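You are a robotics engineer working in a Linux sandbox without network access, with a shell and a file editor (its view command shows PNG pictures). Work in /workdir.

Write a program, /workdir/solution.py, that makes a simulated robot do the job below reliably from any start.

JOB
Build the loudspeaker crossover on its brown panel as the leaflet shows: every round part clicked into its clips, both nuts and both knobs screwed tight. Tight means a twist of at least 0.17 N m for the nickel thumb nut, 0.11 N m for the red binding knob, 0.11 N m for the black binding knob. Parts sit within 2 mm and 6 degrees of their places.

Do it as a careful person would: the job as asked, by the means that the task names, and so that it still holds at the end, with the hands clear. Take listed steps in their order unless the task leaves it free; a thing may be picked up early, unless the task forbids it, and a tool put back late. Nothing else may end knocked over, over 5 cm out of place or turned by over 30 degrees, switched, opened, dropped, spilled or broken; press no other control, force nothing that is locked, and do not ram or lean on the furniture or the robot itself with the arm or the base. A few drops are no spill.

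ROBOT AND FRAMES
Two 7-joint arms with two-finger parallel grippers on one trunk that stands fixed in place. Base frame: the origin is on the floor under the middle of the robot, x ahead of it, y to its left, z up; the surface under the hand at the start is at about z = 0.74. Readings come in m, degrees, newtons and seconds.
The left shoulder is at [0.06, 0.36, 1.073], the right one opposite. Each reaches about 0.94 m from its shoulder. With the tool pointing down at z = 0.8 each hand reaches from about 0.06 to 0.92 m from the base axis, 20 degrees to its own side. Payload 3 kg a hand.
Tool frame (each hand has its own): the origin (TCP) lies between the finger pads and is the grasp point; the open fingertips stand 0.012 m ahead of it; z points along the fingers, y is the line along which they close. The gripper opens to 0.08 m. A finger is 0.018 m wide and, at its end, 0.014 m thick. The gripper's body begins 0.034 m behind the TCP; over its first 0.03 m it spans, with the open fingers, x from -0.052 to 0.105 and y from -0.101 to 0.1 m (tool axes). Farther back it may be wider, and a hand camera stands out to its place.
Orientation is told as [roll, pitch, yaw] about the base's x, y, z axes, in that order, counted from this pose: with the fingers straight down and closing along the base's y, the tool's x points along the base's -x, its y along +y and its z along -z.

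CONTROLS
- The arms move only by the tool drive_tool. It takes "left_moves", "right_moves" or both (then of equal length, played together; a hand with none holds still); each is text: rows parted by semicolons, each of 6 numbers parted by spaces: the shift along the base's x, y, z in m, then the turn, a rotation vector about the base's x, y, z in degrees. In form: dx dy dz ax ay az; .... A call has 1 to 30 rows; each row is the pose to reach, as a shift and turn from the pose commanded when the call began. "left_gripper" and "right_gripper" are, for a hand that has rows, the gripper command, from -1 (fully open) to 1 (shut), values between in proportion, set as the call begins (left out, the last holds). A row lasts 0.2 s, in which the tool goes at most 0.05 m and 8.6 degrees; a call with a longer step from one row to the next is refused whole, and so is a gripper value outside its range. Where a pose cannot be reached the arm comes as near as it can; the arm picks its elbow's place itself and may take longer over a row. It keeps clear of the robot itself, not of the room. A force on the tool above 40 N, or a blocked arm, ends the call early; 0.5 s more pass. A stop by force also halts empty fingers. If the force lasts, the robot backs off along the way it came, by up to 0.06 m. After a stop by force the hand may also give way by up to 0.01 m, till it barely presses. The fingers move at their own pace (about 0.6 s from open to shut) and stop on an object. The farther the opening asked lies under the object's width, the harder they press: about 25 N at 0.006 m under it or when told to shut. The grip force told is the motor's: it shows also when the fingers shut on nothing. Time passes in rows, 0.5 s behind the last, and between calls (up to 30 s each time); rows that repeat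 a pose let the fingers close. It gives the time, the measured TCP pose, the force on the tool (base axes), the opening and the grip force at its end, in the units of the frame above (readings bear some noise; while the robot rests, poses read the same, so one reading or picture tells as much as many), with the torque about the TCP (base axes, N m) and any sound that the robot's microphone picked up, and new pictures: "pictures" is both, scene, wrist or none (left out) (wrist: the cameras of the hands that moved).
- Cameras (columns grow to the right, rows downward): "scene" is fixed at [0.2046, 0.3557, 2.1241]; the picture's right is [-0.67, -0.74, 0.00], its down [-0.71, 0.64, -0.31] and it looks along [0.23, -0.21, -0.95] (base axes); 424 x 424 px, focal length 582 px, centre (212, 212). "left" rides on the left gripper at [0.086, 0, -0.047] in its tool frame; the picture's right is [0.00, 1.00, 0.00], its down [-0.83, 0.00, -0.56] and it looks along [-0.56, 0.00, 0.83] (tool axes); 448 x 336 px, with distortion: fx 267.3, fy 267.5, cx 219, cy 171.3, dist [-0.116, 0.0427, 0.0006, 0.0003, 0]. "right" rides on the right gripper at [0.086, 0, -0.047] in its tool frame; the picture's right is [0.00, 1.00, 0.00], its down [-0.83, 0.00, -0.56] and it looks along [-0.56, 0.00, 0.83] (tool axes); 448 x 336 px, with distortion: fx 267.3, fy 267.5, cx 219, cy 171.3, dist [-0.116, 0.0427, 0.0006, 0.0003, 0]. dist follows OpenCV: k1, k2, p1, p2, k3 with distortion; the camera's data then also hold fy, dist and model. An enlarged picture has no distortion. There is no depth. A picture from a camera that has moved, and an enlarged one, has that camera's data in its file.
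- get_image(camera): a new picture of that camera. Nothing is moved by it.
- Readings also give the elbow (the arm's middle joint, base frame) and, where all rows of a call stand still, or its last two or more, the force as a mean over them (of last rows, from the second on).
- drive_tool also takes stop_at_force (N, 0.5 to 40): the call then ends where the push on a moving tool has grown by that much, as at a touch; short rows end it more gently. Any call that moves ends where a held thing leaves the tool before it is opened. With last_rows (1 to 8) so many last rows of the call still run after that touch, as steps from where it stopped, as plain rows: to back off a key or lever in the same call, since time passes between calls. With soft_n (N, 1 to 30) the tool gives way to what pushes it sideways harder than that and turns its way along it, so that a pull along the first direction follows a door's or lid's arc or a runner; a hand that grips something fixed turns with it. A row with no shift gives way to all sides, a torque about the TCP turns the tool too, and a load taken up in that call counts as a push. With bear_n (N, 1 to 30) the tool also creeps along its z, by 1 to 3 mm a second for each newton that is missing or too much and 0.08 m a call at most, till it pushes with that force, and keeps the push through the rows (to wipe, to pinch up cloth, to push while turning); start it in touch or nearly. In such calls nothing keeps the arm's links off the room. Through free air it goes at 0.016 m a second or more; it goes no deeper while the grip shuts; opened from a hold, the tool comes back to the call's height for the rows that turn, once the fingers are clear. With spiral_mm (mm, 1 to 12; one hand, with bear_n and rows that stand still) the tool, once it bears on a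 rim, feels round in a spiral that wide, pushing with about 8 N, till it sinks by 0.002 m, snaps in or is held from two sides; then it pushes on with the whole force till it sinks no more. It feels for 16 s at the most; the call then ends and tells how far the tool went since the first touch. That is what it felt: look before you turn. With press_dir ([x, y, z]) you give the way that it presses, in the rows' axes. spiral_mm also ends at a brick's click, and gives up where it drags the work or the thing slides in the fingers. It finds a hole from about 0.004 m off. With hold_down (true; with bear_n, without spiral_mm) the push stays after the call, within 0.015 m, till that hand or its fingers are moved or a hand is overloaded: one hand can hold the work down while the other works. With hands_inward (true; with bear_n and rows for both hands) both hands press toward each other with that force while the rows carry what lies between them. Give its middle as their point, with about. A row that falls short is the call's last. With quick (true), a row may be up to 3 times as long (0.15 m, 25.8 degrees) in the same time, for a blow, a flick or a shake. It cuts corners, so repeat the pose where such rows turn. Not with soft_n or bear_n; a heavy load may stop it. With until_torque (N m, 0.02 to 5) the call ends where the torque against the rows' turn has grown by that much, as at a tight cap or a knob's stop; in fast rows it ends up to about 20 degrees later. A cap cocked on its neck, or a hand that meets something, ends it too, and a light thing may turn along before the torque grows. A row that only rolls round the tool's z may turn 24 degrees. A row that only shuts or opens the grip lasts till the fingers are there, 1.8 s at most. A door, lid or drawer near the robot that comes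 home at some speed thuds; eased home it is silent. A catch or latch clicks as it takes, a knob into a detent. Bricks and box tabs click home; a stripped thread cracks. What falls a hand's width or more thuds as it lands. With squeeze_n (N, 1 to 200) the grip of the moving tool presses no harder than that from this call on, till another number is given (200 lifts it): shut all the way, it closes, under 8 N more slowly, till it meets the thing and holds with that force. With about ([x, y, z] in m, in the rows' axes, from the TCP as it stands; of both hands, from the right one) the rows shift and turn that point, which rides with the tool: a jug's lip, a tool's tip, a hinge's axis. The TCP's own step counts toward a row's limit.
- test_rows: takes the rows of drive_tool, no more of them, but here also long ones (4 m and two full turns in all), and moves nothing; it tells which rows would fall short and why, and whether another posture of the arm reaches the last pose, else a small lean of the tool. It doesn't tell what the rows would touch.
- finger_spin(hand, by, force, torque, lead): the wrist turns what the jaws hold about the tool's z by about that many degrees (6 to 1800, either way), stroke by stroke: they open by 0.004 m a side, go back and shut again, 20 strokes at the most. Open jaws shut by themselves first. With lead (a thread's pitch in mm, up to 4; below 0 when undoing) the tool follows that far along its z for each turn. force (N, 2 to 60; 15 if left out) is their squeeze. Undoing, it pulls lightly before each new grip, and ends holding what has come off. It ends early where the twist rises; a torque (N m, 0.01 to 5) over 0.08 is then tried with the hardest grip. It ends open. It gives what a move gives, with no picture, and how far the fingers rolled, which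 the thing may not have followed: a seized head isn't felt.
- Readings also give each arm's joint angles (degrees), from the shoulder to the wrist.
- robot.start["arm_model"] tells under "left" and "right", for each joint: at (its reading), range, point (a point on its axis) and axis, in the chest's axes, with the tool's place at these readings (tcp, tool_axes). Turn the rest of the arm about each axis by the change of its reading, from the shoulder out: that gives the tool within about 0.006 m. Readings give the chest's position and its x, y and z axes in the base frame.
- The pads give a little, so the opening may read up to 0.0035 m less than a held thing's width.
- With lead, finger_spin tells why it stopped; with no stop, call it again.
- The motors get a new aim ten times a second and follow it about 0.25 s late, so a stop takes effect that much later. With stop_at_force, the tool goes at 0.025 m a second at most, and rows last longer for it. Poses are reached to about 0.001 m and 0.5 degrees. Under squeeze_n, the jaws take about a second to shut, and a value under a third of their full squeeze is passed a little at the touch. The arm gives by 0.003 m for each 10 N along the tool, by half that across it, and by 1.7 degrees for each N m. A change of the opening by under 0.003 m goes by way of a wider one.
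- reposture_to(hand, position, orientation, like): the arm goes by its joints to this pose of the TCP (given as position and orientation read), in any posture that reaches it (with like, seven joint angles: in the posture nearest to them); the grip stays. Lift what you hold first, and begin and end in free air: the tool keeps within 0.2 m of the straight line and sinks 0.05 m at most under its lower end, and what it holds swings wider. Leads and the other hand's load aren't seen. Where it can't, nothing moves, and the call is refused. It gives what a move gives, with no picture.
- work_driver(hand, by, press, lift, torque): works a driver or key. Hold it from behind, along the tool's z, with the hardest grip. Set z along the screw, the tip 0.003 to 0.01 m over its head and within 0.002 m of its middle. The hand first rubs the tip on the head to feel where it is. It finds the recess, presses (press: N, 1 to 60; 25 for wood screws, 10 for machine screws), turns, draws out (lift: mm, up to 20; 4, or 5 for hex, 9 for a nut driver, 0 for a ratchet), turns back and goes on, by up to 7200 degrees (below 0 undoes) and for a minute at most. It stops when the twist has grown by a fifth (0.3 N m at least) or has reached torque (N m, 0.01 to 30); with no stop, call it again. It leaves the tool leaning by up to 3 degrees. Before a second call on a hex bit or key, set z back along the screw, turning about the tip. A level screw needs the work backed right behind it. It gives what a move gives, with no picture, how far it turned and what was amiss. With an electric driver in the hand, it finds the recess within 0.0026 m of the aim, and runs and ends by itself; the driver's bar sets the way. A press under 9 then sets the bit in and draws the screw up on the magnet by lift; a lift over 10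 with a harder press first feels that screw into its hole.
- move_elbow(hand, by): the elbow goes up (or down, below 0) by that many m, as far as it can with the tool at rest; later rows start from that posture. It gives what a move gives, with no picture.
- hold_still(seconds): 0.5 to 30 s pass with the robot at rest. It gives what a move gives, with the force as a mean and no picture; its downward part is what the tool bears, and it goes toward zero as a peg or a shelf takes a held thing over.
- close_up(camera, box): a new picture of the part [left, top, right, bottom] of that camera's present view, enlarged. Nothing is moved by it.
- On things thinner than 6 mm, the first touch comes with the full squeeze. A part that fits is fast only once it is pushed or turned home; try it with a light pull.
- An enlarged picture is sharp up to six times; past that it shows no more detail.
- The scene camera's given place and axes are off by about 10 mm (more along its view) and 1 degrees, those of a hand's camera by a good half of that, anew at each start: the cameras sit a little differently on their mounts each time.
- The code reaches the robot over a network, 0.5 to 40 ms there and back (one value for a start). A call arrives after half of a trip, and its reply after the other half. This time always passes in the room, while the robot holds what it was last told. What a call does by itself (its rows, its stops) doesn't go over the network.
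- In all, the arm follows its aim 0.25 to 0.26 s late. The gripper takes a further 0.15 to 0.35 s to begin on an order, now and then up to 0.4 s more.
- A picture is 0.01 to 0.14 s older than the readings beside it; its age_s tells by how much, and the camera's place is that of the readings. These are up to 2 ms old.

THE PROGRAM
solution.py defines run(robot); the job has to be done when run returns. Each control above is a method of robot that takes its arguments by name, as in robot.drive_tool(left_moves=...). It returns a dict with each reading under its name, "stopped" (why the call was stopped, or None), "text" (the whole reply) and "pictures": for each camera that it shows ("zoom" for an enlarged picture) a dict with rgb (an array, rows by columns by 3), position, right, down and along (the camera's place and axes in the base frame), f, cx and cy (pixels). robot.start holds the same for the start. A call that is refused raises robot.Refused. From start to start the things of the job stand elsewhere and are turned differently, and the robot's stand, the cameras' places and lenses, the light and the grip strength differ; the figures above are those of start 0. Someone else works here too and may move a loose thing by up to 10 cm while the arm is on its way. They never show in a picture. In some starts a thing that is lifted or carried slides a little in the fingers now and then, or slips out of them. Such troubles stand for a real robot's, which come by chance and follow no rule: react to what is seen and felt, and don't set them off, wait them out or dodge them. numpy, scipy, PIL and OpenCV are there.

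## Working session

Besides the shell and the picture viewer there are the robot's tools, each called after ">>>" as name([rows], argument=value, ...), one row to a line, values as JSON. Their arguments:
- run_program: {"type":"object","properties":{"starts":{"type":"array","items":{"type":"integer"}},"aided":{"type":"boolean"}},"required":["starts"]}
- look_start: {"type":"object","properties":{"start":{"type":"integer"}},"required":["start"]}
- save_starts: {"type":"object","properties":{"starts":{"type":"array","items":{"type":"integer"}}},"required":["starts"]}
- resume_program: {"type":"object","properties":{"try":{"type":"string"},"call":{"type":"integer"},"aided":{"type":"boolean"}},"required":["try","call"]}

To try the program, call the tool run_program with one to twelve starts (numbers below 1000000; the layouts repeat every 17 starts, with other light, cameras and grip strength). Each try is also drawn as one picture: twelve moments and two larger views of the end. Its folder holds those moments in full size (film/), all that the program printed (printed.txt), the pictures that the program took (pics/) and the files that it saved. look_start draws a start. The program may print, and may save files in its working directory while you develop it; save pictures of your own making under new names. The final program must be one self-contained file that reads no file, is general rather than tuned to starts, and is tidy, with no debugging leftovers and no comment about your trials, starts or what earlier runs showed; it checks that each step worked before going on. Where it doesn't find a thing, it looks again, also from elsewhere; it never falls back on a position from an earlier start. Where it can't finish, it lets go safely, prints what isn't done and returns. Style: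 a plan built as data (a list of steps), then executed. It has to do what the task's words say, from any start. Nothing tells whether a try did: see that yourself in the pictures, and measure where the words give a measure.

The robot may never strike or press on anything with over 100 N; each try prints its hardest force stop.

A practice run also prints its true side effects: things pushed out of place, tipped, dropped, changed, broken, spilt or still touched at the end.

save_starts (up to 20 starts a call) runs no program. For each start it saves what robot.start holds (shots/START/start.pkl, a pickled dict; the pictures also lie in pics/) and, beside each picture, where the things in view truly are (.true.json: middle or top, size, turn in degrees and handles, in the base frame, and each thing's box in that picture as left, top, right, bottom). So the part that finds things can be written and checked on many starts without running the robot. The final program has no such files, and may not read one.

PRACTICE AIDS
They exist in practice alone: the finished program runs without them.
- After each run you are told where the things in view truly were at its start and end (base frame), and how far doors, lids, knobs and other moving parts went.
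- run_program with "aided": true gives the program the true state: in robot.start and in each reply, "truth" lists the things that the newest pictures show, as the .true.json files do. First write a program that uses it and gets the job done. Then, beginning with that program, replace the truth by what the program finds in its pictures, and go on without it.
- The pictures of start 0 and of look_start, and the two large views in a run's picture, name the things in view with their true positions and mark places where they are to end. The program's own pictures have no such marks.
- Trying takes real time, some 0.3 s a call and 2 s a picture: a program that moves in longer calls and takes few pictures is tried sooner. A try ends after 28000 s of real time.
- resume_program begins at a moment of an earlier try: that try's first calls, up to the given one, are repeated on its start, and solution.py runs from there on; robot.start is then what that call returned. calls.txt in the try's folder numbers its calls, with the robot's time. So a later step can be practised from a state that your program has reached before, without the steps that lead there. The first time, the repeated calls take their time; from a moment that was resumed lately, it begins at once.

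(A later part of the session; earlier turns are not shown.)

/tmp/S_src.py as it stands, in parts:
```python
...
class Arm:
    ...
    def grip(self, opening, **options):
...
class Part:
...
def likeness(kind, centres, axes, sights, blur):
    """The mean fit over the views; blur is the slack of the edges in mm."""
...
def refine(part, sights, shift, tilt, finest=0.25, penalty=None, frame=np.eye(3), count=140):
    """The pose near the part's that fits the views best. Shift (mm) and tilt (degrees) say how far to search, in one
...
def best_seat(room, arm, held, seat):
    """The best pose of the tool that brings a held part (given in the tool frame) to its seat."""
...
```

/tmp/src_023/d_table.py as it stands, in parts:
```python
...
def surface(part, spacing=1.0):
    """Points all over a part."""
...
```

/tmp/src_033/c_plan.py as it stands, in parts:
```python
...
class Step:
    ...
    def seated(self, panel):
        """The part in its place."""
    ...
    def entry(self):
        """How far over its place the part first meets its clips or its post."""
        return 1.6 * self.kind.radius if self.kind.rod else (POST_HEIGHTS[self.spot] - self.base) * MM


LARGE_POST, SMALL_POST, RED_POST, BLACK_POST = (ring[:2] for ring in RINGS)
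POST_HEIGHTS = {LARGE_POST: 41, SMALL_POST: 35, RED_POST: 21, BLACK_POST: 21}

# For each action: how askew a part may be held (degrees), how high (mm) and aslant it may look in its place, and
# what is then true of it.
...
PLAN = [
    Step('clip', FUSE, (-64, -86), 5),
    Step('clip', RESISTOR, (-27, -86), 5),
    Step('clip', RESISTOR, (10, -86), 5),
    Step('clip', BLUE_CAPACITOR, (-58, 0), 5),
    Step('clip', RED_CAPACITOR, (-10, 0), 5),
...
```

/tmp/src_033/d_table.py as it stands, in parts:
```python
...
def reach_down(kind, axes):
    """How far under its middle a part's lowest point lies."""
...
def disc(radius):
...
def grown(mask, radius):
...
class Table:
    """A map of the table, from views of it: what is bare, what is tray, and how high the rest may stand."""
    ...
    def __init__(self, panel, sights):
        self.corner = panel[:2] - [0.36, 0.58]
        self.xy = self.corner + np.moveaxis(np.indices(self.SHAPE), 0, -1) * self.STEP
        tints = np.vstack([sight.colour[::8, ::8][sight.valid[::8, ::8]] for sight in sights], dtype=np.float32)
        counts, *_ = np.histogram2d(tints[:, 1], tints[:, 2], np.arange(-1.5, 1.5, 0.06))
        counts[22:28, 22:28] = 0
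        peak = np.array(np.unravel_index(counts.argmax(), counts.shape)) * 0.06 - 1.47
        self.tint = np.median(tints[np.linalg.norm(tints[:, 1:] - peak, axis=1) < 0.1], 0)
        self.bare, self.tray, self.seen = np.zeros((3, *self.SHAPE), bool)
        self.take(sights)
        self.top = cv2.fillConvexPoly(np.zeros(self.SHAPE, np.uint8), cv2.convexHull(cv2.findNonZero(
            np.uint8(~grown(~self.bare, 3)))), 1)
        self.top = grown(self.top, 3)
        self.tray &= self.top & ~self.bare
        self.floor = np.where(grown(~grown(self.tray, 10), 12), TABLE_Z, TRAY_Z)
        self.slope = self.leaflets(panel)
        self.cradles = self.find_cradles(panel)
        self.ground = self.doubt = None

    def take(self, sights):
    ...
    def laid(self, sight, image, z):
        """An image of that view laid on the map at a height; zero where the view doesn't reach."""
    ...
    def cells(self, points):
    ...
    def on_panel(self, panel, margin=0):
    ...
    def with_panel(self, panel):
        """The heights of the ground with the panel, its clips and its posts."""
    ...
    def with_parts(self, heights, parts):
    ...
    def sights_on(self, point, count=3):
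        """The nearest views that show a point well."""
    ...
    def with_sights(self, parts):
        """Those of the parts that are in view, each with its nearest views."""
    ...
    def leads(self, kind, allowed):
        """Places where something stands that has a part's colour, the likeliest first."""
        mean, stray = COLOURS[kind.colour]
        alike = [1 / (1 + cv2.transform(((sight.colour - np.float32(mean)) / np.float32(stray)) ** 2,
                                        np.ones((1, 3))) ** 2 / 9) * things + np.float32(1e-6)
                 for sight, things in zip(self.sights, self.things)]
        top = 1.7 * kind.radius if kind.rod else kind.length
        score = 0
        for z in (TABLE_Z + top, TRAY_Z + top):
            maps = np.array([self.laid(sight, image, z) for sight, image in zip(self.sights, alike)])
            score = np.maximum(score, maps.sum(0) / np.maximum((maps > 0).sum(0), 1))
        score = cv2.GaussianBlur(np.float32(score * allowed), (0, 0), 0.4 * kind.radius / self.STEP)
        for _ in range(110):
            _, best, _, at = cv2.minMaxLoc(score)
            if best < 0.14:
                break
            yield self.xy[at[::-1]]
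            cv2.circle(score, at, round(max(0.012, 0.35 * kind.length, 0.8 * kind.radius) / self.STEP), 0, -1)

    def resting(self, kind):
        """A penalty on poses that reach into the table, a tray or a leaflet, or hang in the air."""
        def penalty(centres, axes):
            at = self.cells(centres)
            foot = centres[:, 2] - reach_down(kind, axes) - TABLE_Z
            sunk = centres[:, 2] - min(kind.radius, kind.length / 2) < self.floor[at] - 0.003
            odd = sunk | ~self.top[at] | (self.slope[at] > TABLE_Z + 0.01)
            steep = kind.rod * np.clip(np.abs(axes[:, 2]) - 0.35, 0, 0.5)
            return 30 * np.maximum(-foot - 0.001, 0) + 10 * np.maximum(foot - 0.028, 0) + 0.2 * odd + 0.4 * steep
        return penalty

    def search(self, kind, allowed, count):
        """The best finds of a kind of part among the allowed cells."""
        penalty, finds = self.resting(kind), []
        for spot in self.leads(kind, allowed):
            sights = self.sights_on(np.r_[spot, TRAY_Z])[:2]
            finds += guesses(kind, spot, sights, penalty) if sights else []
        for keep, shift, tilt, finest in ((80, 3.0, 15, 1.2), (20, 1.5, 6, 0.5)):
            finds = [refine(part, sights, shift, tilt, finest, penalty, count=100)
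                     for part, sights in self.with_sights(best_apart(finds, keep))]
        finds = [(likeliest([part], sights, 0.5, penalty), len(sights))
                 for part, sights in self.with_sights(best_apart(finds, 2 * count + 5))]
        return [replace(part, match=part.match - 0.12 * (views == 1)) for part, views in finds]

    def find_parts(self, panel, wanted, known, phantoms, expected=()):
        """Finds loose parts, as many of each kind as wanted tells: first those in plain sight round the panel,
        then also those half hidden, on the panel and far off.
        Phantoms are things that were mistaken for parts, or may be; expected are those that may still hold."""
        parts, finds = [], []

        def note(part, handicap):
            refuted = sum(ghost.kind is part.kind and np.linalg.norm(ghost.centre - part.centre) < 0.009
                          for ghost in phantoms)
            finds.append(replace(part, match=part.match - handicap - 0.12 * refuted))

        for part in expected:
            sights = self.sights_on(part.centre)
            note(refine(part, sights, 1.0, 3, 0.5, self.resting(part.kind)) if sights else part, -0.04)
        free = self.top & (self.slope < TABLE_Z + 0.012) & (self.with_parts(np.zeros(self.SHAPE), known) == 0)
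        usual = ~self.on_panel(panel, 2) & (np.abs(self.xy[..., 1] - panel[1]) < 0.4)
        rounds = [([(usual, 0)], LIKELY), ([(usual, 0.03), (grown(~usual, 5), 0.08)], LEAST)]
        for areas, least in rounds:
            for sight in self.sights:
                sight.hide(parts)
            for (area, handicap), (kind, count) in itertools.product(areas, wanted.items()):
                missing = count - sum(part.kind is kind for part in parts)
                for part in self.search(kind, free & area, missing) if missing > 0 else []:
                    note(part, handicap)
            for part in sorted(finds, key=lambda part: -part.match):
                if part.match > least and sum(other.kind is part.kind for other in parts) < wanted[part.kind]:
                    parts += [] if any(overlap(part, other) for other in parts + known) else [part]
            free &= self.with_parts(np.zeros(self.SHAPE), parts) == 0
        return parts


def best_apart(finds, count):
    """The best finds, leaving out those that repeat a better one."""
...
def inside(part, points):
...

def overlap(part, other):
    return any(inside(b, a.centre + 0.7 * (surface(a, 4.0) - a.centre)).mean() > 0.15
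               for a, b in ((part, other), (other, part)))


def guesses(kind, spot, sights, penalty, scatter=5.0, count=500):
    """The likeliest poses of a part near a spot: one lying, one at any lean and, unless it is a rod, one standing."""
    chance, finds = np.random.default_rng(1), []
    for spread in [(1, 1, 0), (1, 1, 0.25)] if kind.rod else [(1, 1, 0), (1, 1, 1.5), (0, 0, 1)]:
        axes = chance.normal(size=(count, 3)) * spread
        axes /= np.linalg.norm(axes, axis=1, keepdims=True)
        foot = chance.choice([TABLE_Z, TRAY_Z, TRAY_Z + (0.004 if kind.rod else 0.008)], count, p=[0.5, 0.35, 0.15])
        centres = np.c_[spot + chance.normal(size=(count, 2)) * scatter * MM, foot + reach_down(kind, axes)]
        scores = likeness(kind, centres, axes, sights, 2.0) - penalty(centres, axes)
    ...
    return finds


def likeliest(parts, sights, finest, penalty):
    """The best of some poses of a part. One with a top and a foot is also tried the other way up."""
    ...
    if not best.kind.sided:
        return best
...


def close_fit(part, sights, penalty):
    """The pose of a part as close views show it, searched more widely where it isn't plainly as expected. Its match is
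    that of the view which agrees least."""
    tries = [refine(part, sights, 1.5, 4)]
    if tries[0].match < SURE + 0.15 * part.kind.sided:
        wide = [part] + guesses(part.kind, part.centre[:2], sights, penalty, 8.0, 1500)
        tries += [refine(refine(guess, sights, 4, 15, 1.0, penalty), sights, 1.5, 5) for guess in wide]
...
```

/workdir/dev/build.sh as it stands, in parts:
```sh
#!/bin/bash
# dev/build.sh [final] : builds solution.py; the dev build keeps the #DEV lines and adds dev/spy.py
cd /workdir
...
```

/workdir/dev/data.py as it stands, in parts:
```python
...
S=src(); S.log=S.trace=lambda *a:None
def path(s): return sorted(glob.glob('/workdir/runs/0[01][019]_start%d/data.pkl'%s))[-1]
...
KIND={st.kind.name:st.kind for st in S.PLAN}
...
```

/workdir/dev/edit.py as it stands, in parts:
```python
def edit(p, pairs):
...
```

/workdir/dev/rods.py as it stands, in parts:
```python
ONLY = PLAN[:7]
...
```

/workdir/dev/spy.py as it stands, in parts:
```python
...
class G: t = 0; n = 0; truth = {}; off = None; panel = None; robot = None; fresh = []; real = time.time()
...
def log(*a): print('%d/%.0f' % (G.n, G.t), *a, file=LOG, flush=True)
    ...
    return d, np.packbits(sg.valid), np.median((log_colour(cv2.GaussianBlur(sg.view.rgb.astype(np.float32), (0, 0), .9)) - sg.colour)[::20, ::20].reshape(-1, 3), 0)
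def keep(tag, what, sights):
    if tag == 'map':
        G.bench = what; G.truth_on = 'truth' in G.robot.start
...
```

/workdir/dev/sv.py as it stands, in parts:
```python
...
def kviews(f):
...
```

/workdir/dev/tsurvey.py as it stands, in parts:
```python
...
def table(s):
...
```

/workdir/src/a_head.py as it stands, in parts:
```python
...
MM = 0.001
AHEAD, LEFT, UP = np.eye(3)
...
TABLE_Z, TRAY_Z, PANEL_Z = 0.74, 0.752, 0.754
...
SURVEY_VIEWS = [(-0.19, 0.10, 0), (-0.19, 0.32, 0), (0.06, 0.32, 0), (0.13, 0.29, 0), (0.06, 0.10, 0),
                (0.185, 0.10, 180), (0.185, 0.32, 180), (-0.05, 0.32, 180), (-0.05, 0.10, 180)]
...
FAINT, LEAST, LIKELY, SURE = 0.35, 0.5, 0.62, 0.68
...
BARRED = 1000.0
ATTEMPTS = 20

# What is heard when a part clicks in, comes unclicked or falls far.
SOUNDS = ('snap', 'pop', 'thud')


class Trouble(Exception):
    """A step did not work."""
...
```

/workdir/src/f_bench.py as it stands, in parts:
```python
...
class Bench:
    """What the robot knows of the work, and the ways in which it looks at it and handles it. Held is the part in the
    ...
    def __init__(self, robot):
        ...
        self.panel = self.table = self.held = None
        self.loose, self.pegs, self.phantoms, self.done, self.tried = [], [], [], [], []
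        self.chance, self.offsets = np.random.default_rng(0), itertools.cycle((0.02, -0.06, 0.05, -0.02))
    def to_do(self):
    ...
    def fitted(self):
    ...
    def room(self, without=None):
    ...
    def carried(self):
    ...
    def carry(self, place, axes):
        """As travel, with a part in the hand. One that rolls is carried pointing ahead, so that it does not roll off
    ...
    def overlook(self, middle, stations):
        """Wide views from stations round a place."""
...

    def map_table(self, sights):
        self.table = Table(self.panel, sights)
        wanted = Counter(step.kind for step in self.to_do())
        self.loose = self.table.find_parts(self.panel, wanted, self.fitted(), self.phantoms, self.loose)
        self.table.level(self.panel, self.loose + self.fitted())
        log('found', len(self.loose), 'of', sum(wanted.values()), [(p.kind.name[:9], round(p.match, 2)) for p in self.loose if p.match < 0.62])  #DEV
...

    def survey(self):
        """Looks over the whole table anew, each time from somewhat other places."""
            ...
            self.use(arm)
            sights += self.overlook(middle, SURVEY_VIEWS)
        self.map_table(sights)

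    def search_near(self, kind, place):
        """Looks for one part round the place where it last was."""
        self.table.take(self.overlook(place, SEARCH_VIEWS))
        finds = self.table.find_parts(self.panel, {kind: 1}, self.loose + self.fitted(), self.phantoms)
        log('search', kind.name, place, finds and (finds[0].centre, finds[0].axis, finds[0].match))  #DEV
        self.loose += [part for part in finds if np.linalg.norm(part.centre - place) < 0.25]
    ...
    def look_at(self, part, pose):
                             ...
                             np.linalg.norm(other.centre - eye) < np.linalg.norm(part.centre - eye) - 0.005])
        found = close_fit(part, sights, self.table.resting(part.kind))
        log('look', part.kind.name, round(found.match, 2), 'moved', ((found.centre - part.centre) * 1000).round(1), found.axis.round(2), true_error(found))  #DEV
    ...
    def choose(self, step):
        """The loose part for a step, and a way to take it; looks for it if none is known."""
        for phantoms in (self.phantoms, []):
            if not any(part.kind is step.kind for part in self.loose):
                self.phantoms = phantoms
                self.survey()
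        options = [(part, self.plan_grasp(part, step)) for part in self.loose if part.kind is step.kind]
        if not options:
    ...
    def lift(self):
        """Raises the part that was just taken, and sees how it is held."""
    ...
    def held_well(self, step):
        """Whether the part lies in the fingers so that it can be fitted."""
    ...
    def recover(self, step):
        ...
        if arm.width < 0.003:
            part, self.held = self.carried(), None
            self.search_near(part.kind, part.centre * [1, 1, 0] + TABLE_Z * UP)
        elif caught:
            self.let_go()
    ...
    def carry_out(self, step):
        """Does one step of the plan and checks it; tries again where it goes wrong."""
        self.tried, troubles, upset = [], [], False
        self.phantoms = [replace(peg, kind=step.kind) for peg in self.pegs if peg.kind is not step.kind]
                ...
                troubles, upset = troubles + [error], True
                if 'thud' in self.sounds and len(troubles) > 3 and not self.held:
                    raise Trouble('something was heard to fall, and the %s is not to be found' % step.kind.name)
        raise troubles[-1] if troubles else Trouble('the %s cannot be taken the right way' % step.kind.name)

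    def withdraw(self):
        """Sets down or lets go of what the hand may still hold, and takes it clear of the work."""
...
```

```bash
cd /workdir; cat src/b_arm.py
```

```text
# ---------------------------------------------------------------- the arms

class Arm:
    """One arm with its gripper and camera. The camera's told place is off by bias in the base frame, and by mount in
    its own axes; white is what it shows for a neutral grey."""

    def __init__(self, robot, side, sounds):
        self.robot, self.side, self.sounds = robot, side, sounds
        self.outward = 1 if side == 'left' else -1
        self.mount, self.bias, self.white = np.zeros(6), np.zeros(3), np.zeros(3)
        self.unloaded, self.still = np.zeros(3), True
        self.shoulder = np.add(robot.start['chest position'], np.array(
            robot.start['arm_model'][side]['point'][0]) @ np.array(robot.start['chest axes']))
        self.lens = self.read(robot.start)['pictures'][side]
        view = View(self.lens)
        self.lens_place = self.axes.T @ (view.place - self.place)
        self.lens_axes = self.axes.T @ view.axes

    def call(self, control, **arguments):
        try:
            reply = getattr(self.robot, control)(**arguments)
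        except self.robot.Refused as error:
            raise Trouble('the robot refused %s for its %s arm' % (control, self.side)) from error
        self.sounds += [word for word in str(reply.get('heard')).replace(',', ' ').split() if word in SOUNDS]
        return reply

    def read(self, reply):
        self.reply = reply
        self.place = np.array(reply[self.side + '_position'], float)
        self.axes = attitude(*reply[self.side + '_orientation'])
        self.force = np.array(reply.get(self.side + '_mean force', reply[self.side + '_wrist_force']), float)
        self.width = reply[self.side + '_grip_width']
        self.joints = np.array(reply[self.side + '_joint angles'], float)
        return reply

    def drive(self, rows, opening=None, **options):
        options[self.side + '_moves'] = '; '.join(' '.join('%.5f' % v for v in row) for row in rows)
        if opening is not None:
            options[self.side + '_gripper'] = float(np.clip(1 - opening / 0.04, -1, 1))
        self.still = not np.any(rows)
        return self.read(self.call('drive_tool', **options))

    def come_to_rest(self):
        """Waits for the arm to stand still, as a picture is a little older than the pose that is told with it."""
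        if not self.still:
            self.read(self.call('hold_still', seconds=0.5))
        self.still = True

    def shift(self, by, pace=0.04, rest=0, **options):
        """A straight move; pace is the length of a row, rest the number of rows that stand still at the end."""
        count = min(30 - rest, max(1, math.ceil(np.linalg.norm(by) / pace)))
        return self.drive([np.r_[by, 0, 0, 0] * min(1, (i + 1) / count) for i in range(count + rest)], **options)

    def bearing(self, places):
        """The yaw at which the wrist's last joint reads zero with the tool at these places."""
        return np.degrees(np.arctan2(places[..., 1] - self.shoulder[1], places[..., 0] - self.shoulder[0]))

    def wrist_turn(self, places, axes):
        """About what the wrist's last joint reads at these poses."""
        return wrap(self.outward * (lean_and_yaw(axes)[1] - self.bearing(places)) + 45) - 45

    def slack(self, places, axes):
        """How much farther from the shoulder the wrist could still go at these poses of the tool."""
        along = axes[..., 2]
        away = places - WRIST_RISE * along - self.shoulder
        rise = (away * along).sum(-1)
        out = np.sqrt((away ** 2).sum(-1) - rise ** 2)
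        return WRIST_REACH - np.hypot(rise, out - WRIST_OFFSET)

    def strain(self, places, axes):
        """A cost on poses near the end of the arm's reach or of the wrist's range."""
        away = (places - self.shoulder) * [1, 1, 0]
        distance = np.linalg.norm(away, axis=-1)
        forward = np.degrees(np.arctan2((axes[..., 2] * away).sum(-1) / distance, -axes[..., 2, 2]))
        slack, wrist = self.slack(places, axes), np.abs(self.wrist_turn(places, axes) + 45)
        barred = (slack < 0.012) | (wrist > 145) | (forward > np.maximum(15 + 100 * (distance - 0.5), 5))
        across = np.maximum(-self.outward * places[..., 1] - 0.2, 0)
        cramped = np.maximum(0.04 - slack, 0) + np.maximum(0.45 - distance, 0) / 3
        return BARRED * barred + 60 * (cramped + across) + (np.maximum(wrist - 70, 0) / 60) ** 2

    def within_reach(self, place, axes):
        """The place, drawn toward the shoulder as far as it takes to reach it."""
        lack = max(0.02 - self.slack(np.asarray(place), axes), 0)
        return place + 1.1 * lack * unit((self.shoulder - place) * [1, 1, 0])

    def way(self, place, axes, length, angle):
        """Poses [place, lean, yaw] from here to there, that turn the wrist the way round which its range allows."""
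        lean, yaw = lean_and_yaw(self.axes)
        near = self.bearing(self.place) + self.outward * self.joints[6]
        start = np.r_[self.place, lean, near + wrap(yaw - near)]
        end = np.r_[place, lean_and_yaw(axes)[0], self.bearing(place) + self.outward * self.wrist_turn(place, axes)]
        count = max(np.linalg.norm((end - start)[:3]) / length, np.linalg.norm((end - start)[3:]) / angle, 1)
        return np.linspace(start, end, math.ceil(count) + 1)

    def move(self, place, axes=None, brisk=False, **options):
        """A move through free air."""
        poses = self.way(np.asarray(place), self.axes if axes is None else axes, *((0.07, 18) if brisk else (0.03, 8)))
        batch = 9 if brisk and abs(poses[-1, 6] - poses[0, 6]) > 160 else 20
        for first in range(0, len(poses) - 1, batch):
            base, *ahead = poses[first:first + batch + 1]
            rows = [np.r_[pose[:3] - base[:3], turn_between(leaning(base), leaning(pose))] for pose in ahead]
            if brisk:
                rows, options['quick'] = rows + rows[-1:] * (first + batch + 1 >= len(poses)), True
            stop = self.drive(rows, **options)['stopped']
            if stop:
                why = 'lost what it held' if 'left the tool' in stop else 'was stopped on its way'
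                raise Trouble('the %s arm %s' % (self.side, why))

    def drift(self, place, axes):
        """The shift and turn to a pose nearby, less those that are too fine for the joints."""
        by = np.r_[place - self.place, turn_between(self.axes, axes)]
        return by * (np.abs(by) > np.repeat([0.00035, 0.35], 3))

    def settle(self, place, axes, within=0.0005):
        """Brings the tool to a pose nearby as exactly as it goes."""
        for _ in range(5):
            by = self.drift(place, axes)
            aside = np.linalg.norm(np.cross(by[:3], axes[:, 2]))
            if aside < within and np.abs(by[:3]).max() < 0.002 and np.linalg.norm(by[3:]) < 0.7:
                return
            count = math.ceil(max(np.linalg.norm(by[:3]) / 0.01, np.linalg.norm(by[3:]) / 6))
            self.drive(np.linspace(0, by, count + 1)[1:])
        by = self.drift(place, axes)
        if np.linalg.norm(by[:3]) > 0.003 or np.linalg.norm(by[3:]) > 3:
            raise Trouble('the %s arm falls short of its aim' % self.side)

    def creep(self, place, axes, way, stride, pace, force):
        """Feels its way to a pose, putting its drift right after each stride. Tells whether it met something."""
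        unloaded = self.force
        for _ in range(math.ceil((place - self.place) @ way / stride) + 1):
            left = (place - self.place) @ way
            if left < 0.0005:
                break
            by = 0.8 * self.drift(place - left * way, axes) + np.r_[min(left, stride) * way, 0, 0, 0]
            count = math.ceil(max(np.linalg.norm(by[:3]) / pace, np.linalg.norm(by[3:]) / 4))
            reply = self.drive(np.linspace(0, by, count + 1)[1:], stop_at_force=force)
            if reply['stopped'] or (unloaded - self.force) @ way > force:
                return True
        return False

    def tare(self):
        """Takes the force on the tool, as it stands free, for no load."""
        self.shift(np.zeros(3), rest=2)
        self.unloaded = self.force

    def press(self, place, axes, limit):
        """Pushes down to a pose a little at a time, till it is there or pushes with the limit (N). It gives way to
        what pushes it aside."""
        line = place[:2]
        for _ in range(40):
            load, left = self.force - self.unloaded, self.place[2] - place[2]
            trace('press', ((self.place - place) * 1000).round(1), load.round(1), self.reply[self.side + '_torque'], self.width, self.sounds)  #DEV
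            if left < 0.0004 or load[2] > limit:
                return
            by = np.zeros(6)
            if np.linalg.norm(load[:2]) > 2:
                by[:2] = GIVE[:2] * load[:2] + 0.0002 * unit(load[:2])
                line = self.place[:2] + 0.0003 * unit(load[:2])
            elif load[2] < 3:
                by = 0.8 * self.drift(np.r_[line, self.place[2]], axes)
            by[2] = -min(left, 0.003, (limit + 1.5 - load[2]) * GIVE[2])
            if self.drive([by / 2, by, by, by])['stopped']:
                raise Trouble('the %s arm was stopped while it pressed' % self.side)

    def ease(self):
        """Takes the load off the tool."""
        self.shift(GIVE * (self.force - self.unloaded), pace=0.003, rest=2)

    def lift_off(self):
        """Takes the load off the tool and rises a little, so that the fingertips touch nothing as they open."""
        height = self.place[2] + 0.001
        self.ease()
        for _ in range(4):
            if self.place[2] < height:
                self.shift(0.0015 * UP, rest=1)

    def tug(self):
        """Pulls up lightly; tells whether the held thing is fast."""
        self.ease()
        height = self.place[2]
        for _ in range(8):
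            self.shift(0.0006 * UP, rest=3)
            trace('tug', round((self.place[2] - height) * 1000, 1), (self.force - self.unloaded).round(1))  #DEV
            if self.force[2] - self.unloaded[2] < -1.8:
                self.shift(-0.0012 * UP)
                return True
            if self.place[2] > height + 0.0018:
                break
        return False

    def raise_elbow(self):
        """Brings the elbow back up where turning the wrist has swung it aside."""
        self.read(self.call('move_elbow', hand=self.side, by=0.3))
        self.still = False

    def unwind(self):
        """Goes by the joints from a high place to the ready pose, in the arm's plain posture."""
        self.read(self.call('reposture_to', hand=self.side, position=list(READY * np.array([1, self.outward, 1])),
                            orientation=[0, 0, 0], like=PLAIN_POSTURE))
        self.still = False

    def grip(self, opening, **options):
        self.drive([np.zeros(6)], opening, **options)

    def roll(self, degrees, sink=0.0, pace=22, **options):
        """Turns the tool about the vertical, sinking as it goes. Returns the turn that it made."""
        before, count = self.joints[6], math.ceil(abs(degrees) / pace)
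        self.drive([np.array([0, 0, -sink, 0, 0, degrees]) * (i + 1) / count for i in range(count)], **options)
        return self.outward * (self.joints[6] - before)

    def roll_left(self, sense):
        """How far the wrist can still turn the tool anticlockwise (sense 1) or clockwise (-1), seen from above."""
        return 150 - sense * self.outward * (self.joints[6] + 45)

    def camera_at(self, place, axes):
        """The hand's camera, without a picture, as it stands at that pose of the tool."""
        right, down, along = (axes @ self.lens_axes).T
        return View(dict(self.lens, position=place + axes @ self.lens_place, right=right, down=down, along=along),
                    self.mount)

    def facing(self, target, distance, axes, low=-0.1):
        """Where the tool goes for its camera to see the target from that distance; low shifts it in the picture."""
        return np.asarray(target) - distance * (axes @ self.lens_axes @ unit([0, low, 1])) - axes @ self.lens_place

    def view(self, picture):
        return View(dict(picture, position=picture['position'] - self.bias), self.mount)

    def picture(self):
        self.come_to_rest()
        return self.view(self.call('get_image', camera=self.side)['pictures'][self.side])

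    def zoom(self, box):
        self.come_to_rest()
        return self.view(self.call('close_up', camera=self.side, box=[int(v) for v in box])['pictures']['zoom'])

    def zoom_on(self, target, radius):
        """An enlarged picture of what lies within radius of the target."""
        camera = self.camera_at(self.place, self.axes)
        half = np.clip(camera.focal[0] * radius / np.linalg.norm(target - camera.place), 28, 166) * np.array([4 / 3, 1])
        middle = np.clip(camera.pixel(target), half, camera.size - half)
        return self.zoom(np.r_[np.ceil(middle - half), np.floor(middle + half)])

    def tiles(self):
        """The camera's view above the fingers as four enlarged pictures."""
        return [self.zoom([left, top, left + 200, top + 132]) for top in (0, 110) for left in (30, 218)]

    def sight(self):
        view, valid = joined(self.tiles())
        return Sight(view, self.white, valid).packed()


def calibrate(arm, rough):
    """Looks at the panel from several sides, to learn how the camera sits and what it takes for white. Returns the
    panel's place."""
    slack = np.array([0.01, 0.01, 0.002, 0.02, 0.005, 0.005, 0.012, 0.01, 0.01, 0.01])
    views, lines, stations = [], [], []
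    arm.bias, arm.mount = np.zeros(3), np.zeros(6)
    for aside, distance, lean in CALIBRATION_VIEWS:
        axes = attitude(*lean)
        arm.move(arm.within_reach(arm.facing(panel_to_base(rough, [0, aside, 0]), distance, axes), axes), axes, True)
        whole = arm.picture()
        stations.append((whole.told_place - arm.place, arm.axes))
        if not views:
            _, rough, scale = spot_panel(whole)
            arm.mount = np.r_[whole.told_axes.T @ (rough[:3] - whole.place) * (1 - 1 / scale), 0, 0, 0]
            prior, state = np.r_[rough, np.zeros(6)], np.r_[rough, arm.mount]
        tiles = arm.tiles()
        views, lines = views + tiles, lines + lock_on_panel(tiles, state[:4], arm.mount, 16)
        for spread in (3, 0.7, 0.15):
            state, misses = fit_lines(views, lines, prior, slack, state, spread)
        arm.mount = state[4:]

    def lens_misses(x):
        return np.concatenate([x[:3] + axes @ x[3:] - out for out, axes in stations])

    start = np.r_[0, 0, 0, arm.lens_place]
    arm.bias, arm.lens_place = robust_fit(lens_misses, start, start, np.repeat([0.001, 0.005], 3), 0.0003).reshape(2, 3)
    for view in views:
        view.told_place = view.told_place - arm.bias
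    slack[2] = 0.00001
    for spread in (2, 0.5, 0.15):
        state, misses = fit_lines(views, lines, prior, slack, state, spread)
    arm.mount = state[4:]
    log('calibrated', arm.side, np.round(state * 1000, 1), len(misses), round(np.mean(misses < 0.3), 2), (arm.bias * 1000).round(1), (arm.lens_place * 1000).round(1))  #DEV
    if len(misses) < 600 or np.mean(misses < 0.3) < 0.65:
        raise Trouble('the %s camera\'s views of the panel do not agree' % arm.side)
    maps = [view.top_view(state[:2] - [0.07, 0.115], (70, 115), 2 * MM, state[2]) for view in views[:8]]
    arm.white = np.median(np.vstack([log_colour(image)[seen] for image, seen in maps]), 0) - PANEL_COLOUR
    return np.r_[state[:2], PANEL_Z, state[3]]
```

```bash
cd /workdir; sed -n 60,85p src/a_head.py; cat dev/edit.py; sed -n 332,340p src/f_bench.py; ls dev; cp -r src /tmp/src_035; for r in runs/033_start11{1,3,4}; do tail -1 $r/log.txt; done
```

```text
class Trouble(Exception):
    """A step did not work."""


# A fit can also fail outright, on pictures that show nothing of use.
MISHAPS = (Trouble, ArithmeticError, LookupError, ValueError, cv2.error)


# ---------------------------------------------------------------- geometry and pictures

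def unit(v):
    v = np.asarray(v, float)
    return v / max(np.linalg.norm(v), 1e-12)


def turn(axis, degrees):
    return Rotation.from_rotvec(unit(axis) * degrees, degrees=True).as_matrix()


def attitude(roll=0.0, pitch=0.0, yaw=0.0):
    return Rotation.from_euler('xyz', [roll, pitch, yaw], degrees=True).as_matrix() @ TOOL_DOWN


def leaning(pose):
def edit(p, pairs):
    s=open(p).read()
    for a,b in pairs:
        if isinstance(a,tuple):
            i=s.index(a[0]); j=s.index(a[1],i) if a[1] else len(s); s=s[:i]+b+s[j:]
        else:
            assert s.count(a)==1,(p,a,s.count(a)); s=s.replace(a,b)
    open(p,'w').write(s)
        self.held = None
        self.loose.append(part)
        arm.shift(-0.035 * arm.axes[:, 2], pace=0.012)
        return part

    def set_down(self):
        """Puts the held part on the free table, as nearly in its right attitude as the hand can."""
        arm = self.arm
        rest = best_rest(self.room(), self.arms, arm, self.held, self.panel)
allpts.npy
ba.py
base.py
build.sh
cal3.npy
data.py
drops.py
edit.py
fitpanel.py
geo.py
ks.py
lint.py
looks.py
mkset.py
mon.sh
mv.py
p1.py
p3.py
post.py
pp.py
pr.py
raw.py
rods.py
sheet.py
show.py
spy.py
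sub.py
sv.py
sv2.py
sv3.py
sv4.py
t1.py
t10.py
t11.py
t12.py
t13.py
t14.py
t15.py
t16.py
t17.py
t18.py
t19.py
t2.py
t20.py
t21.py
t22.py
t23.py
t24.py
t25.py
t26.py
t27.py
t28.py
t29.py
t3.py
t30.py
t31.py
t32.py
t33.py
t34.py
t4.py
t40.py
t41.py
t5.py
t6.py
t7.py
t8.py
t9.py
tsurvey.py
tsurvey2.py
tune.py
tw.py
util.py
x1.py
x2.py
x3.py
x4.py
x5.py
x6.py
x7.py
x8.py
x9.py
1518/1575 END done 17 real 2454 panel [ 0.5591 -0.0612  0.754  -0.0119]
1549/1640 END done 17 real 2480 panel [ 0.6098  0.0896  0.754  -0.0089]
1599/1701 END done 17 real 2538 panel [0.6089 0.1412 0.754  0.0022]
```

```bash
cd /workdir; cat > /tmp/e1.py <<'E'
import sys; sys.path.insert(0,'dev')
from edit import edit
edit('src/d_table.py',[
("""    \"\"\"A map of the table, from views of it: what is bare, what is tray, and how high the rest may stand.\"\"\"""",
"""    \"\"\"A map of the table, from views of it: what is bare, what is tray, and how high the rest may stand. Perch is
    how high a part may come to lie on the panel and on what is fitted to it.\"\"\""""),
("        self.ground = self.doubt = None\n","        self.ground = self.perch = self.doubt = np.zeros(self.SHAPE)\n"),
("""        for z in (TABLE_Z + top, TRAY_Z + top):
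            maps = np.array([self.laid(sight, image, z) for sight, image in zip(self.sights, alike)])
            score = np.maximum(score, maps.sum(0) / np.maximum((maps > 0).sum(0), 1))
""","""        for foot, where in ((TABLE_Z, True), (TRAY_Z, True), (PANEL_Z + 0.02, self.perch > PANEL_Z + 0.012)):
            maps = np.array([self.laid(sight, image, foot + top) for sight, image in zip(self.sights, alike)])
            score = np.maximum(score, where * maps.sum(0) / np.maximum((maps > 0).sum(0), 1))
"""),
("""            foot = centres[:, 2] - reach_down(kind, axes) - TABLE_Z
""","""            foot = centres[:, 2] - reach_down(kind, axes)
            low, high = TABLE_Z - 0.001 - foot, foot - np.maximum(self.perch[at], TABLE_Z + 0.028)
"""),
("30 * np.maximum(-foot - 0.001, 0) + 10 * np.maximum(foot - 0.028, 0) + 0.2","30 * np.maximum(low, 0) + 10 * np.maximum(high, 0) + 0.2"),
(("    def search(self, kind, allowed, count):","        finds = [(likeliest([part]"),
'''    def guesses(self, kind, spot, sights, scatter=5.0, count=500):
        """The likeliest poses of a part near a spot: lying, at any lean and, unless it is a rod, standing; each on the
        ground and, where there is a perch, up to that height."""
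        chance, perch, finds = np.random.default_rng(1), self.perch[self.cells(spot)], []
        feet = [chance.choice([TABLE_Z, TRAY_Z, TRAY_Z + (0.004 if kind.rod else 0.008)], count, p=[0.5, 0.35, 0.15])]
        feet += [chance.uniform(PANEL_Z, perch, count)] if perch > PANEL_Z + 0.008 else []
        spreads = [(1, 1, 0), (1, 1, 0.25)] if kind.rod else [(1, 1, 0), (1, 1, 1.5), (0, 0, 1)]
        for foot, spread in itertools.product(feet, spreads):
            axes = chance.normal(size=(count, 3)) * spread
            axes /= np.linalg.norm(axes, axis=1, keepdims=True)
            centres = np.c_[spot + chance.normal(size=(count, 2)) * scatter * MM, foot + reach_down(kind, axes)]
            scores = likeness(kind, centres, axes, sights, 2.0) - self.resting(kind)(centres, axes)
            finds.append(Part(kind, centres[scores.argmax()], axes[scores.argmax()], scores.max()))
        return finds

    def search(self, kind, allowed, count, known):
        """The best finds of a kind of part among the allowed cells, besides the known parts."""
        penalty, finds = self.resting(kind), []
        for spot in self.leads(kind, allowed):
            sights = self.sights_on(np.r_[spot, TRAY_Z])[:2]
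            finds += self.guesses(kind, spot, sights) if sights else []
        for keep, shift, tilt, finest in ((80, 3.0, 15, 1.2), (20, 1.5, 6, 0.5)):
            finds = [refine(part, sights, shift, tilt, finest, penalty, count=100)
                     for part, sights in self.with_sights(best_apart(finds, keep))]
            finds = [part for part in finds if not any(overlap(part, other) for other in known)]
'''),
("    def find_parts(self, panel, wanted, known, phantoms, expected=()):","    def find_parts(self, panel, wanted, known, phantoms, expected, least=LEAST):"),
("""        then also those half hidden, on the panel and far off.
""","""        then also those half hidden, on the panel and far off, down to the least match.
"""),
("""        parts, finds = [], []

        def note""","""        parts, finds, on_panel = [], [], self.on_panel(panel, 2)
        self.perch = cv2.dilate(np.float32(self.with_parts(self.with_panel(panel), known) * on_panel), disc(10))

        def note"""),
("""        free = self.top & (self.slope < TABLE_Z + 0.012) & (self.with_parts(np.zeros(self.SHAPE), known) == 0)
        usual = ~self.on_panel(panel, 2) & (np.abs(self.xy[..., 1] - panel[1]) < 0.4)
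        rounds = [([(usual, 0)], LIKELY), ([(usual, 0.03), (grown(~usual, 5), 0.08)], LEAST)]
        for areas, least in rounds:
""","""        free = self.top & (self.slope < TABLE_Z + 0.012) & (self.with_parts(np.zeros(self.SHAPE), known) == 0) | on_panel
        usual = ~on_panel & (np.abs(self.xy[..., 1] - panel[1]) < 0.4)
        for areas, bar in ([(usual, 0)], LIKELY), ([(usual, 0.03), (grown(~usual, 5), 0.08)], least):
"""),
("self.search(kind, free & area, missing) if","self.search(kind, free & area, missing, known) if"),
("if part.match > least and sum","if part.match > bar and sum"),
("""def overlap(part, other):
    return any(inside(b, a.centre + 0.7 * (surface(a, 4.0) - a.centre)).mean() > 0.15
               for a, b in ((part, other), (other, part)))
""","""def overlap(part, other):
    return np.linalg.norm(part.centre - other.centre) < 0.06 and any(
        inside(b, a.centre + 0.7 * (surface(a, 4.0) - a.centre)).mean() > 0.15 for a, b in ((part, other), (other, part)))
"""),
(("def guesses(kind, spot","def likeliest"),""),
("def close_fit(part, sights, penalty):","def close_fit(part, sights, table):"),
("""    tries = [refine(part, sights, 1.5, 4)]
""","""    tries, penalty = [refine(part, sights, 1.5, 4)], table.resting(part.kind)
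"""),
("guesses(part.kind, part.centre[:2], sights, penalty, 8.0, 1500)","table.guesses(part.kind, part.centre[:2], sights, 8.0, 1500)"),
])
edit('src/f_bench.py',[
("""    working hand, in its tool frame; pegs are where the discs first stood; tried are the grasps of the present step.\"\"\"""",
"""    working hand, in its tool frame; pegs are where the discs first stood; tried are the grasps of the present step,
    and hunts the searches that are left for it.\"\"\""""),
("self.done, self.tried = [], [], [], [], []","self.done, self.tried, self.hunts = [], [], [], [], [], []"),
("def map_table(self, sights):","def map_table(self, sights, least=LEAST):"),
("self.phantoms, self.loose)\n        self.table.level","self.phantoms, self.loose, least)\n        self.table.level"),
("def survey(self):","def survey(self, least=LEAST):"),
("""            sights += self.overlook(middle, SURVEY_VIEWS)
        self.map_table(sights)""","""            sights += self.overlook(middle, SURVEY_VIEWS)
        self.map_table(sights, least)"""),
("""    def search_near(self, kind, place):
        \"\"\"Looks for one part round the place where it last was.\"\"\"""","""    def search_near(self, kind, place, expected=()):
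        \"\"\"Looks for one part round the place where it last was, and at the poses in which it is expected.\"\"\""""),
("self.loose + self.fitted(), self.phantoms)\n","self.loose + self.fitted(), self.phantoms, expected)\n        keep('search', self, self.table.sights, kind, expected)  #DEV\n"),
("close_fit(part, sights, self.table.resting(part.kind))","close_fit(part, sights, self.table)"),
("""looks for it if none is known.\"\"\"
        for phantoms in (self.phantoms, []):
            if not any(part.kind is step.kind for part in self.loose):
                self.phantoms = phantoms
                self.survey()
""","""looks first for any of its kind that is missing.\"\"\"
        needed = sum(other.kind is step.kind for other in self.to_do())
        while self.hunts and sum(part.kind is step.kind for part in self.loose) < needed:
            least, afresh = self.hunts.pop(0)
            self.phantoms = [] if afresh else self.phantoms
            self.survey(least)
"""),
("""            part, self.held = self.carried(), None
            self.search_near(part.kind, part.centre * [1, 1, 0] + TABLE_Z * UP)
""","""            part, self.held = self.carried(), None
            self.search_near(part.kind, part.centre * [1, 1, 0] + TABLE_Z * UP, step.way_in(self.panel))
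"""),
("self.tried, troubles, upset = [], [], False","self.tried, self.hunts, troubles, upset = [], list(HUNTS), [], False"),
("""                if 'thud' in self.sounds and len(troubles) > 3 and not self.held:
                    raise Trouble('something was heard to fall, and the %s is not to be found' % step.kind.name)
""","""                if 'thud' in self.sounds and len(troubles) > 3 and not self.held:
                    raise Trouble('something was heard to fall, and the %s is not to be found' % step.kind.name)
                if not (self.held or self.hunts or any(part.kind is step.kind for part in self.loose)):
                    break
"""),
])
edit('src/c_plan.py',[
("""(POST_HEIGHTS[self.spot] - self.base) * MM
""","""(POST_HEIGHTS[self.spot] - self.base) * MM

    def way_in(self, panel):
        \"\"\"The part at each height from its place up to its entry.\"\"\"
        seat = self.seated(panel)
        return [replace(seat, centre=seat.centre + rise * UP) for rise in np.arange(0, self.entry(), 0.002)]
""")])
edit('src/a_head.py',[
("ATTEMPTS = 20\n","""ATTEMPTS = 20

# The surveys for a missing part: the least match that is followed up, and whether refuted finds count again.
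HUNTS = [(LEAST, False), (FAINT, False), (FAINT, False), (LEAST, True), (FAINT, False), (FAINT, False)]
""")])
edit('dev/spy.py',[
("def keep(tag, what, sights):\n    if tag == 'map':","""def pl(parts): return [(p.kind.name, p.centre, p.axis, p.match) for p in parts]
def keep(tag, what, sights, kind=None, expected=()):
    if tag == 'search':
        truth = [t for t in G.robot.get_image(camera='scene')['truth'] if t['name'] == kind.name] if G.truth_on else []
        log('TRUTH', [(t['centre'], t['tilt']) for t in truth])
        rec = dict(P=what.panel, kind=kind.name, loose=pl(what.loose), fitted=pl(what.fitted()), phantoms=pl(what.phantoms), expected=pl(expected), truth=truth)
    elif tag == 'map':"""),
])
E
python3 /tmp/e1.py && cat > dev/dropper.py <<'E'
# lets each part of DROPPED go once over the panel, to practise the recovery; a step that fails is passed over
_line_up = Bench.line_up
DROPS = {}
def line_up(b, step):
    if step in DROPPED and step not in DROPS:
        arm = b.arm; rng = np.random.default_rng(int(abs(b.panel[1]) * 1e7) + PLAN.index(step))
        b.lift(); pose = best_seat(b.room(), arm, b.held, step.seated(b.panel))
        if pose.cost > 25 or not b.held_well(step): return None
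        mode = rng.choice(['descent', 'near', 'way'], p=[.35, .35, .3])
        off = {'descent': rng.normal(size=2) * .001, 'near': rng.normal(size=2) * .01, 'way': rng.normal(size=2) * .035}[mode]
        top = pose.place + (step.entry() + 0.03) * UP + np.r_[off, 0]
        b.carry(top, pose.axes)
        if mode == 'descent': arm.shift(-rng.uniform(0, .024) * UP, pace=.01, stop_at_force=5)
        DROPS[step] = G.t; log('DROP', step.kind.name, mode, off.round(3), arm.place)
        arm.grip(arm.width + 0.006); arm.shift(np.zeros(3), rest=2); arm.grip(0)
        raise Trouble('let go on purpose')
    return _line_up(b, step)
Bench.line_up = line_up
SKIP = []
_gb = Bench.get_bearings
def gb(b):
    _gb(b); b.to_do = lambda: [s for s in ONLY if s not in b.done and s not in SKIP]
Bench.get_bearings = gb
_co = Bench.carry_out
def co(b, step):
    try: _co(b, step); step in DROPS and log('RECOVERED', step.kind.name, round(G.t - DROPS[step]))
    except Trouble as e:
        log('FAILED', step.kind.name, e); _print('FAILED', step.kind.name, e)
        SKIP.extend(s for s in PLAN if s.spot == step.spot or s.kind is step.kind)
        if b.held: b.withdraw()
Bench.carry_out = co
Bench.review = lambda b: None
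ATTEMPTS = 9; HUNTS = HUNTS[:3]
_print = print
def print(*a, **k):
    if k: _print(*a, **k)
E
echo "ONLY = DROPPED = PLAN[:7]" > dev/d_rods.py; echo "ONLY = PLAN; DROPPED = PLAN[7:]" > dev/d_posts.py
dev/build.sh dev/d_rods.py dev/dropper.py
cat > dev/t42.py <<'E'
import sys; sys.path.insert(0,'/workdir/dev')
from sv import *
from collections import Counter
r,sights=kviews('/workdir/runs/035_start106/k2829_map.pkl'); P=r['P']
T=S.Table(P,sights); known=[s.seated(P) for s in S.PLAN[:2]]; loose=[S.Part(KIND[n],c,a,m) for n,c,a,m in r['parts']]
t=time.time()
for p in T.find_parts(P,Counter(s.kind for s in S.PLAN[2:7]),known,[],loose,S.FAINT): print(p.kind.name,p.centre,p.axis,round(p.match,2))
print(time.time()-t)
E
python3 dev/t42.py
```

```text
2273 solution.py
yellow film capacitor [0.685  0.0416 0.753 ] [ 0.9998 -0.0171 -0.0121] 0.81
red tweeter capacitor [0.6968 0.2492 0.7619] [-0.8085 -0.5885  0.0085] 0.81
iron-cored coil [0.7186 0.1644 0.7516] [-0.627  -0.779   0.0076] 0.81
blue film capacitor [0.5654 0.4505 0.7479] [-0.8612  0.5081  0.0113] 0.72
green power resistor [0.5028 0.0045 0.7656] [-0.0154  0.9942 -0.1062] 0.39
19.314828634262085
```

```bash
cd /workdir; cat > dev/t43.py <<'E'
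import sys; sys.path.insert(0,'/workdir/dev')
from sv import *
from collections import Counter
for d in sys.argv[1:]:
    f=sorted(glob.glob(d+'/k*_map.pkl'))[0]
    r,sights=kviews(f); P=r['P']; t=time.time()
    T=S.Table(P,sights); old=[S.Part(KIND[n],c,a,m) for n,c,a,m in r['parts']]
    new=T.find_parts(P,Counter(s.kind for s in S.PLAN),[],[],[])
    bad=[(p.kind.name,p.centre,round(p.match,2)) for p in new if not any(o.kind is p.kind and np.linalg.norm(o.centre-p.centre)<.004 for o in old)]
    print(d[-12:],len(old),len(new),'min %.2f/%.2f'%(min(p.match for p in old),min(p.match for p in new)),bad,'%.0f s'%(time.time()-t),flush=True)
E
(python3 dev/t43.py runs/033_start11[1-9] > /tmp/r1.txt &  python3 dev/t43.py runs/029_start1* > /tmp/r2.txt; wait); cat /tmp/r1.txt /tmp/r2.txt
```

```text
Still running in the background as job /tmp/bash_jobs.1000/c17b42aabc40 (pid 16370).
```

```bash
cat /tmp/r1.txt /tmp/r2.txt; cat /tmp/bash_jobs.1000/c17b42aabc40/rc 2>/dev/null; ps aux --sort=-%cpu | head -5 | cut -c1-160; free -m
```

```text
033_start111 17 17 min 0.66/0.66 [] 90 s
033_start112 17 17 min 0.64/0.64 [] 92 s
033_start113 17 17 min 0.65/0.65 [] 96 s
033_start114 17 17 min 0.64/0.64 [] 109 s
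033_start115 17 17 min 0.70/0.70 [] 93 s
033_start116 17 17 min 0.66/0.65 [] 95 s
033_start117 17 17 min 0.58/0.59 [] 78 s
033_start118 17 17 min 0.63/0.63 [] 78 s
033_start119 17 17 min 0.62/0.67 [] 76 s
029_start102 17 17 min 0.71/0.71 [] 90 s
029_start103 17 17 min 0.68/0.68 [] 98 s
029_start104 17 17 min 0.59/0.59 [] 96 s
029_start105 17 17 min 0.63/0.64 [] 91 s
029_start106 17 17 min 0.59/0.59 [] 98 s
029_start107 17 17 min 0.66/0.66 [] 92 s
029_start108 17 17 min 0.69/0.69 [] 76 s
029_start109 17 17 min 0.63/0.63 [] 80 s
029_start110 17 17 min 0.64/0.64 [] 80 s
0
USER       PID %CPU %MEM    VSZ   RSS TTY      STAT START   TIME COMMAND
root        51  1.3  0.0      0     0 ?        S    12:09   7:07 [kswapd0]
root         1  0.7  0.3  66732 14224 ?        S<Ll 12:09   3:58 /process_api --firecracker-init --addr 0.0.0.0:2024 --max-ws-buffer-size 32768 --block-local-co
root     10340  0.6  0.0      0     0 ?        I    13:10   2:55 [kdamond.0]
               total        used        free      shared  buff/cache   available
Mem:            3984         315        3700          13         185        3668
Swap:              0           0           0
```

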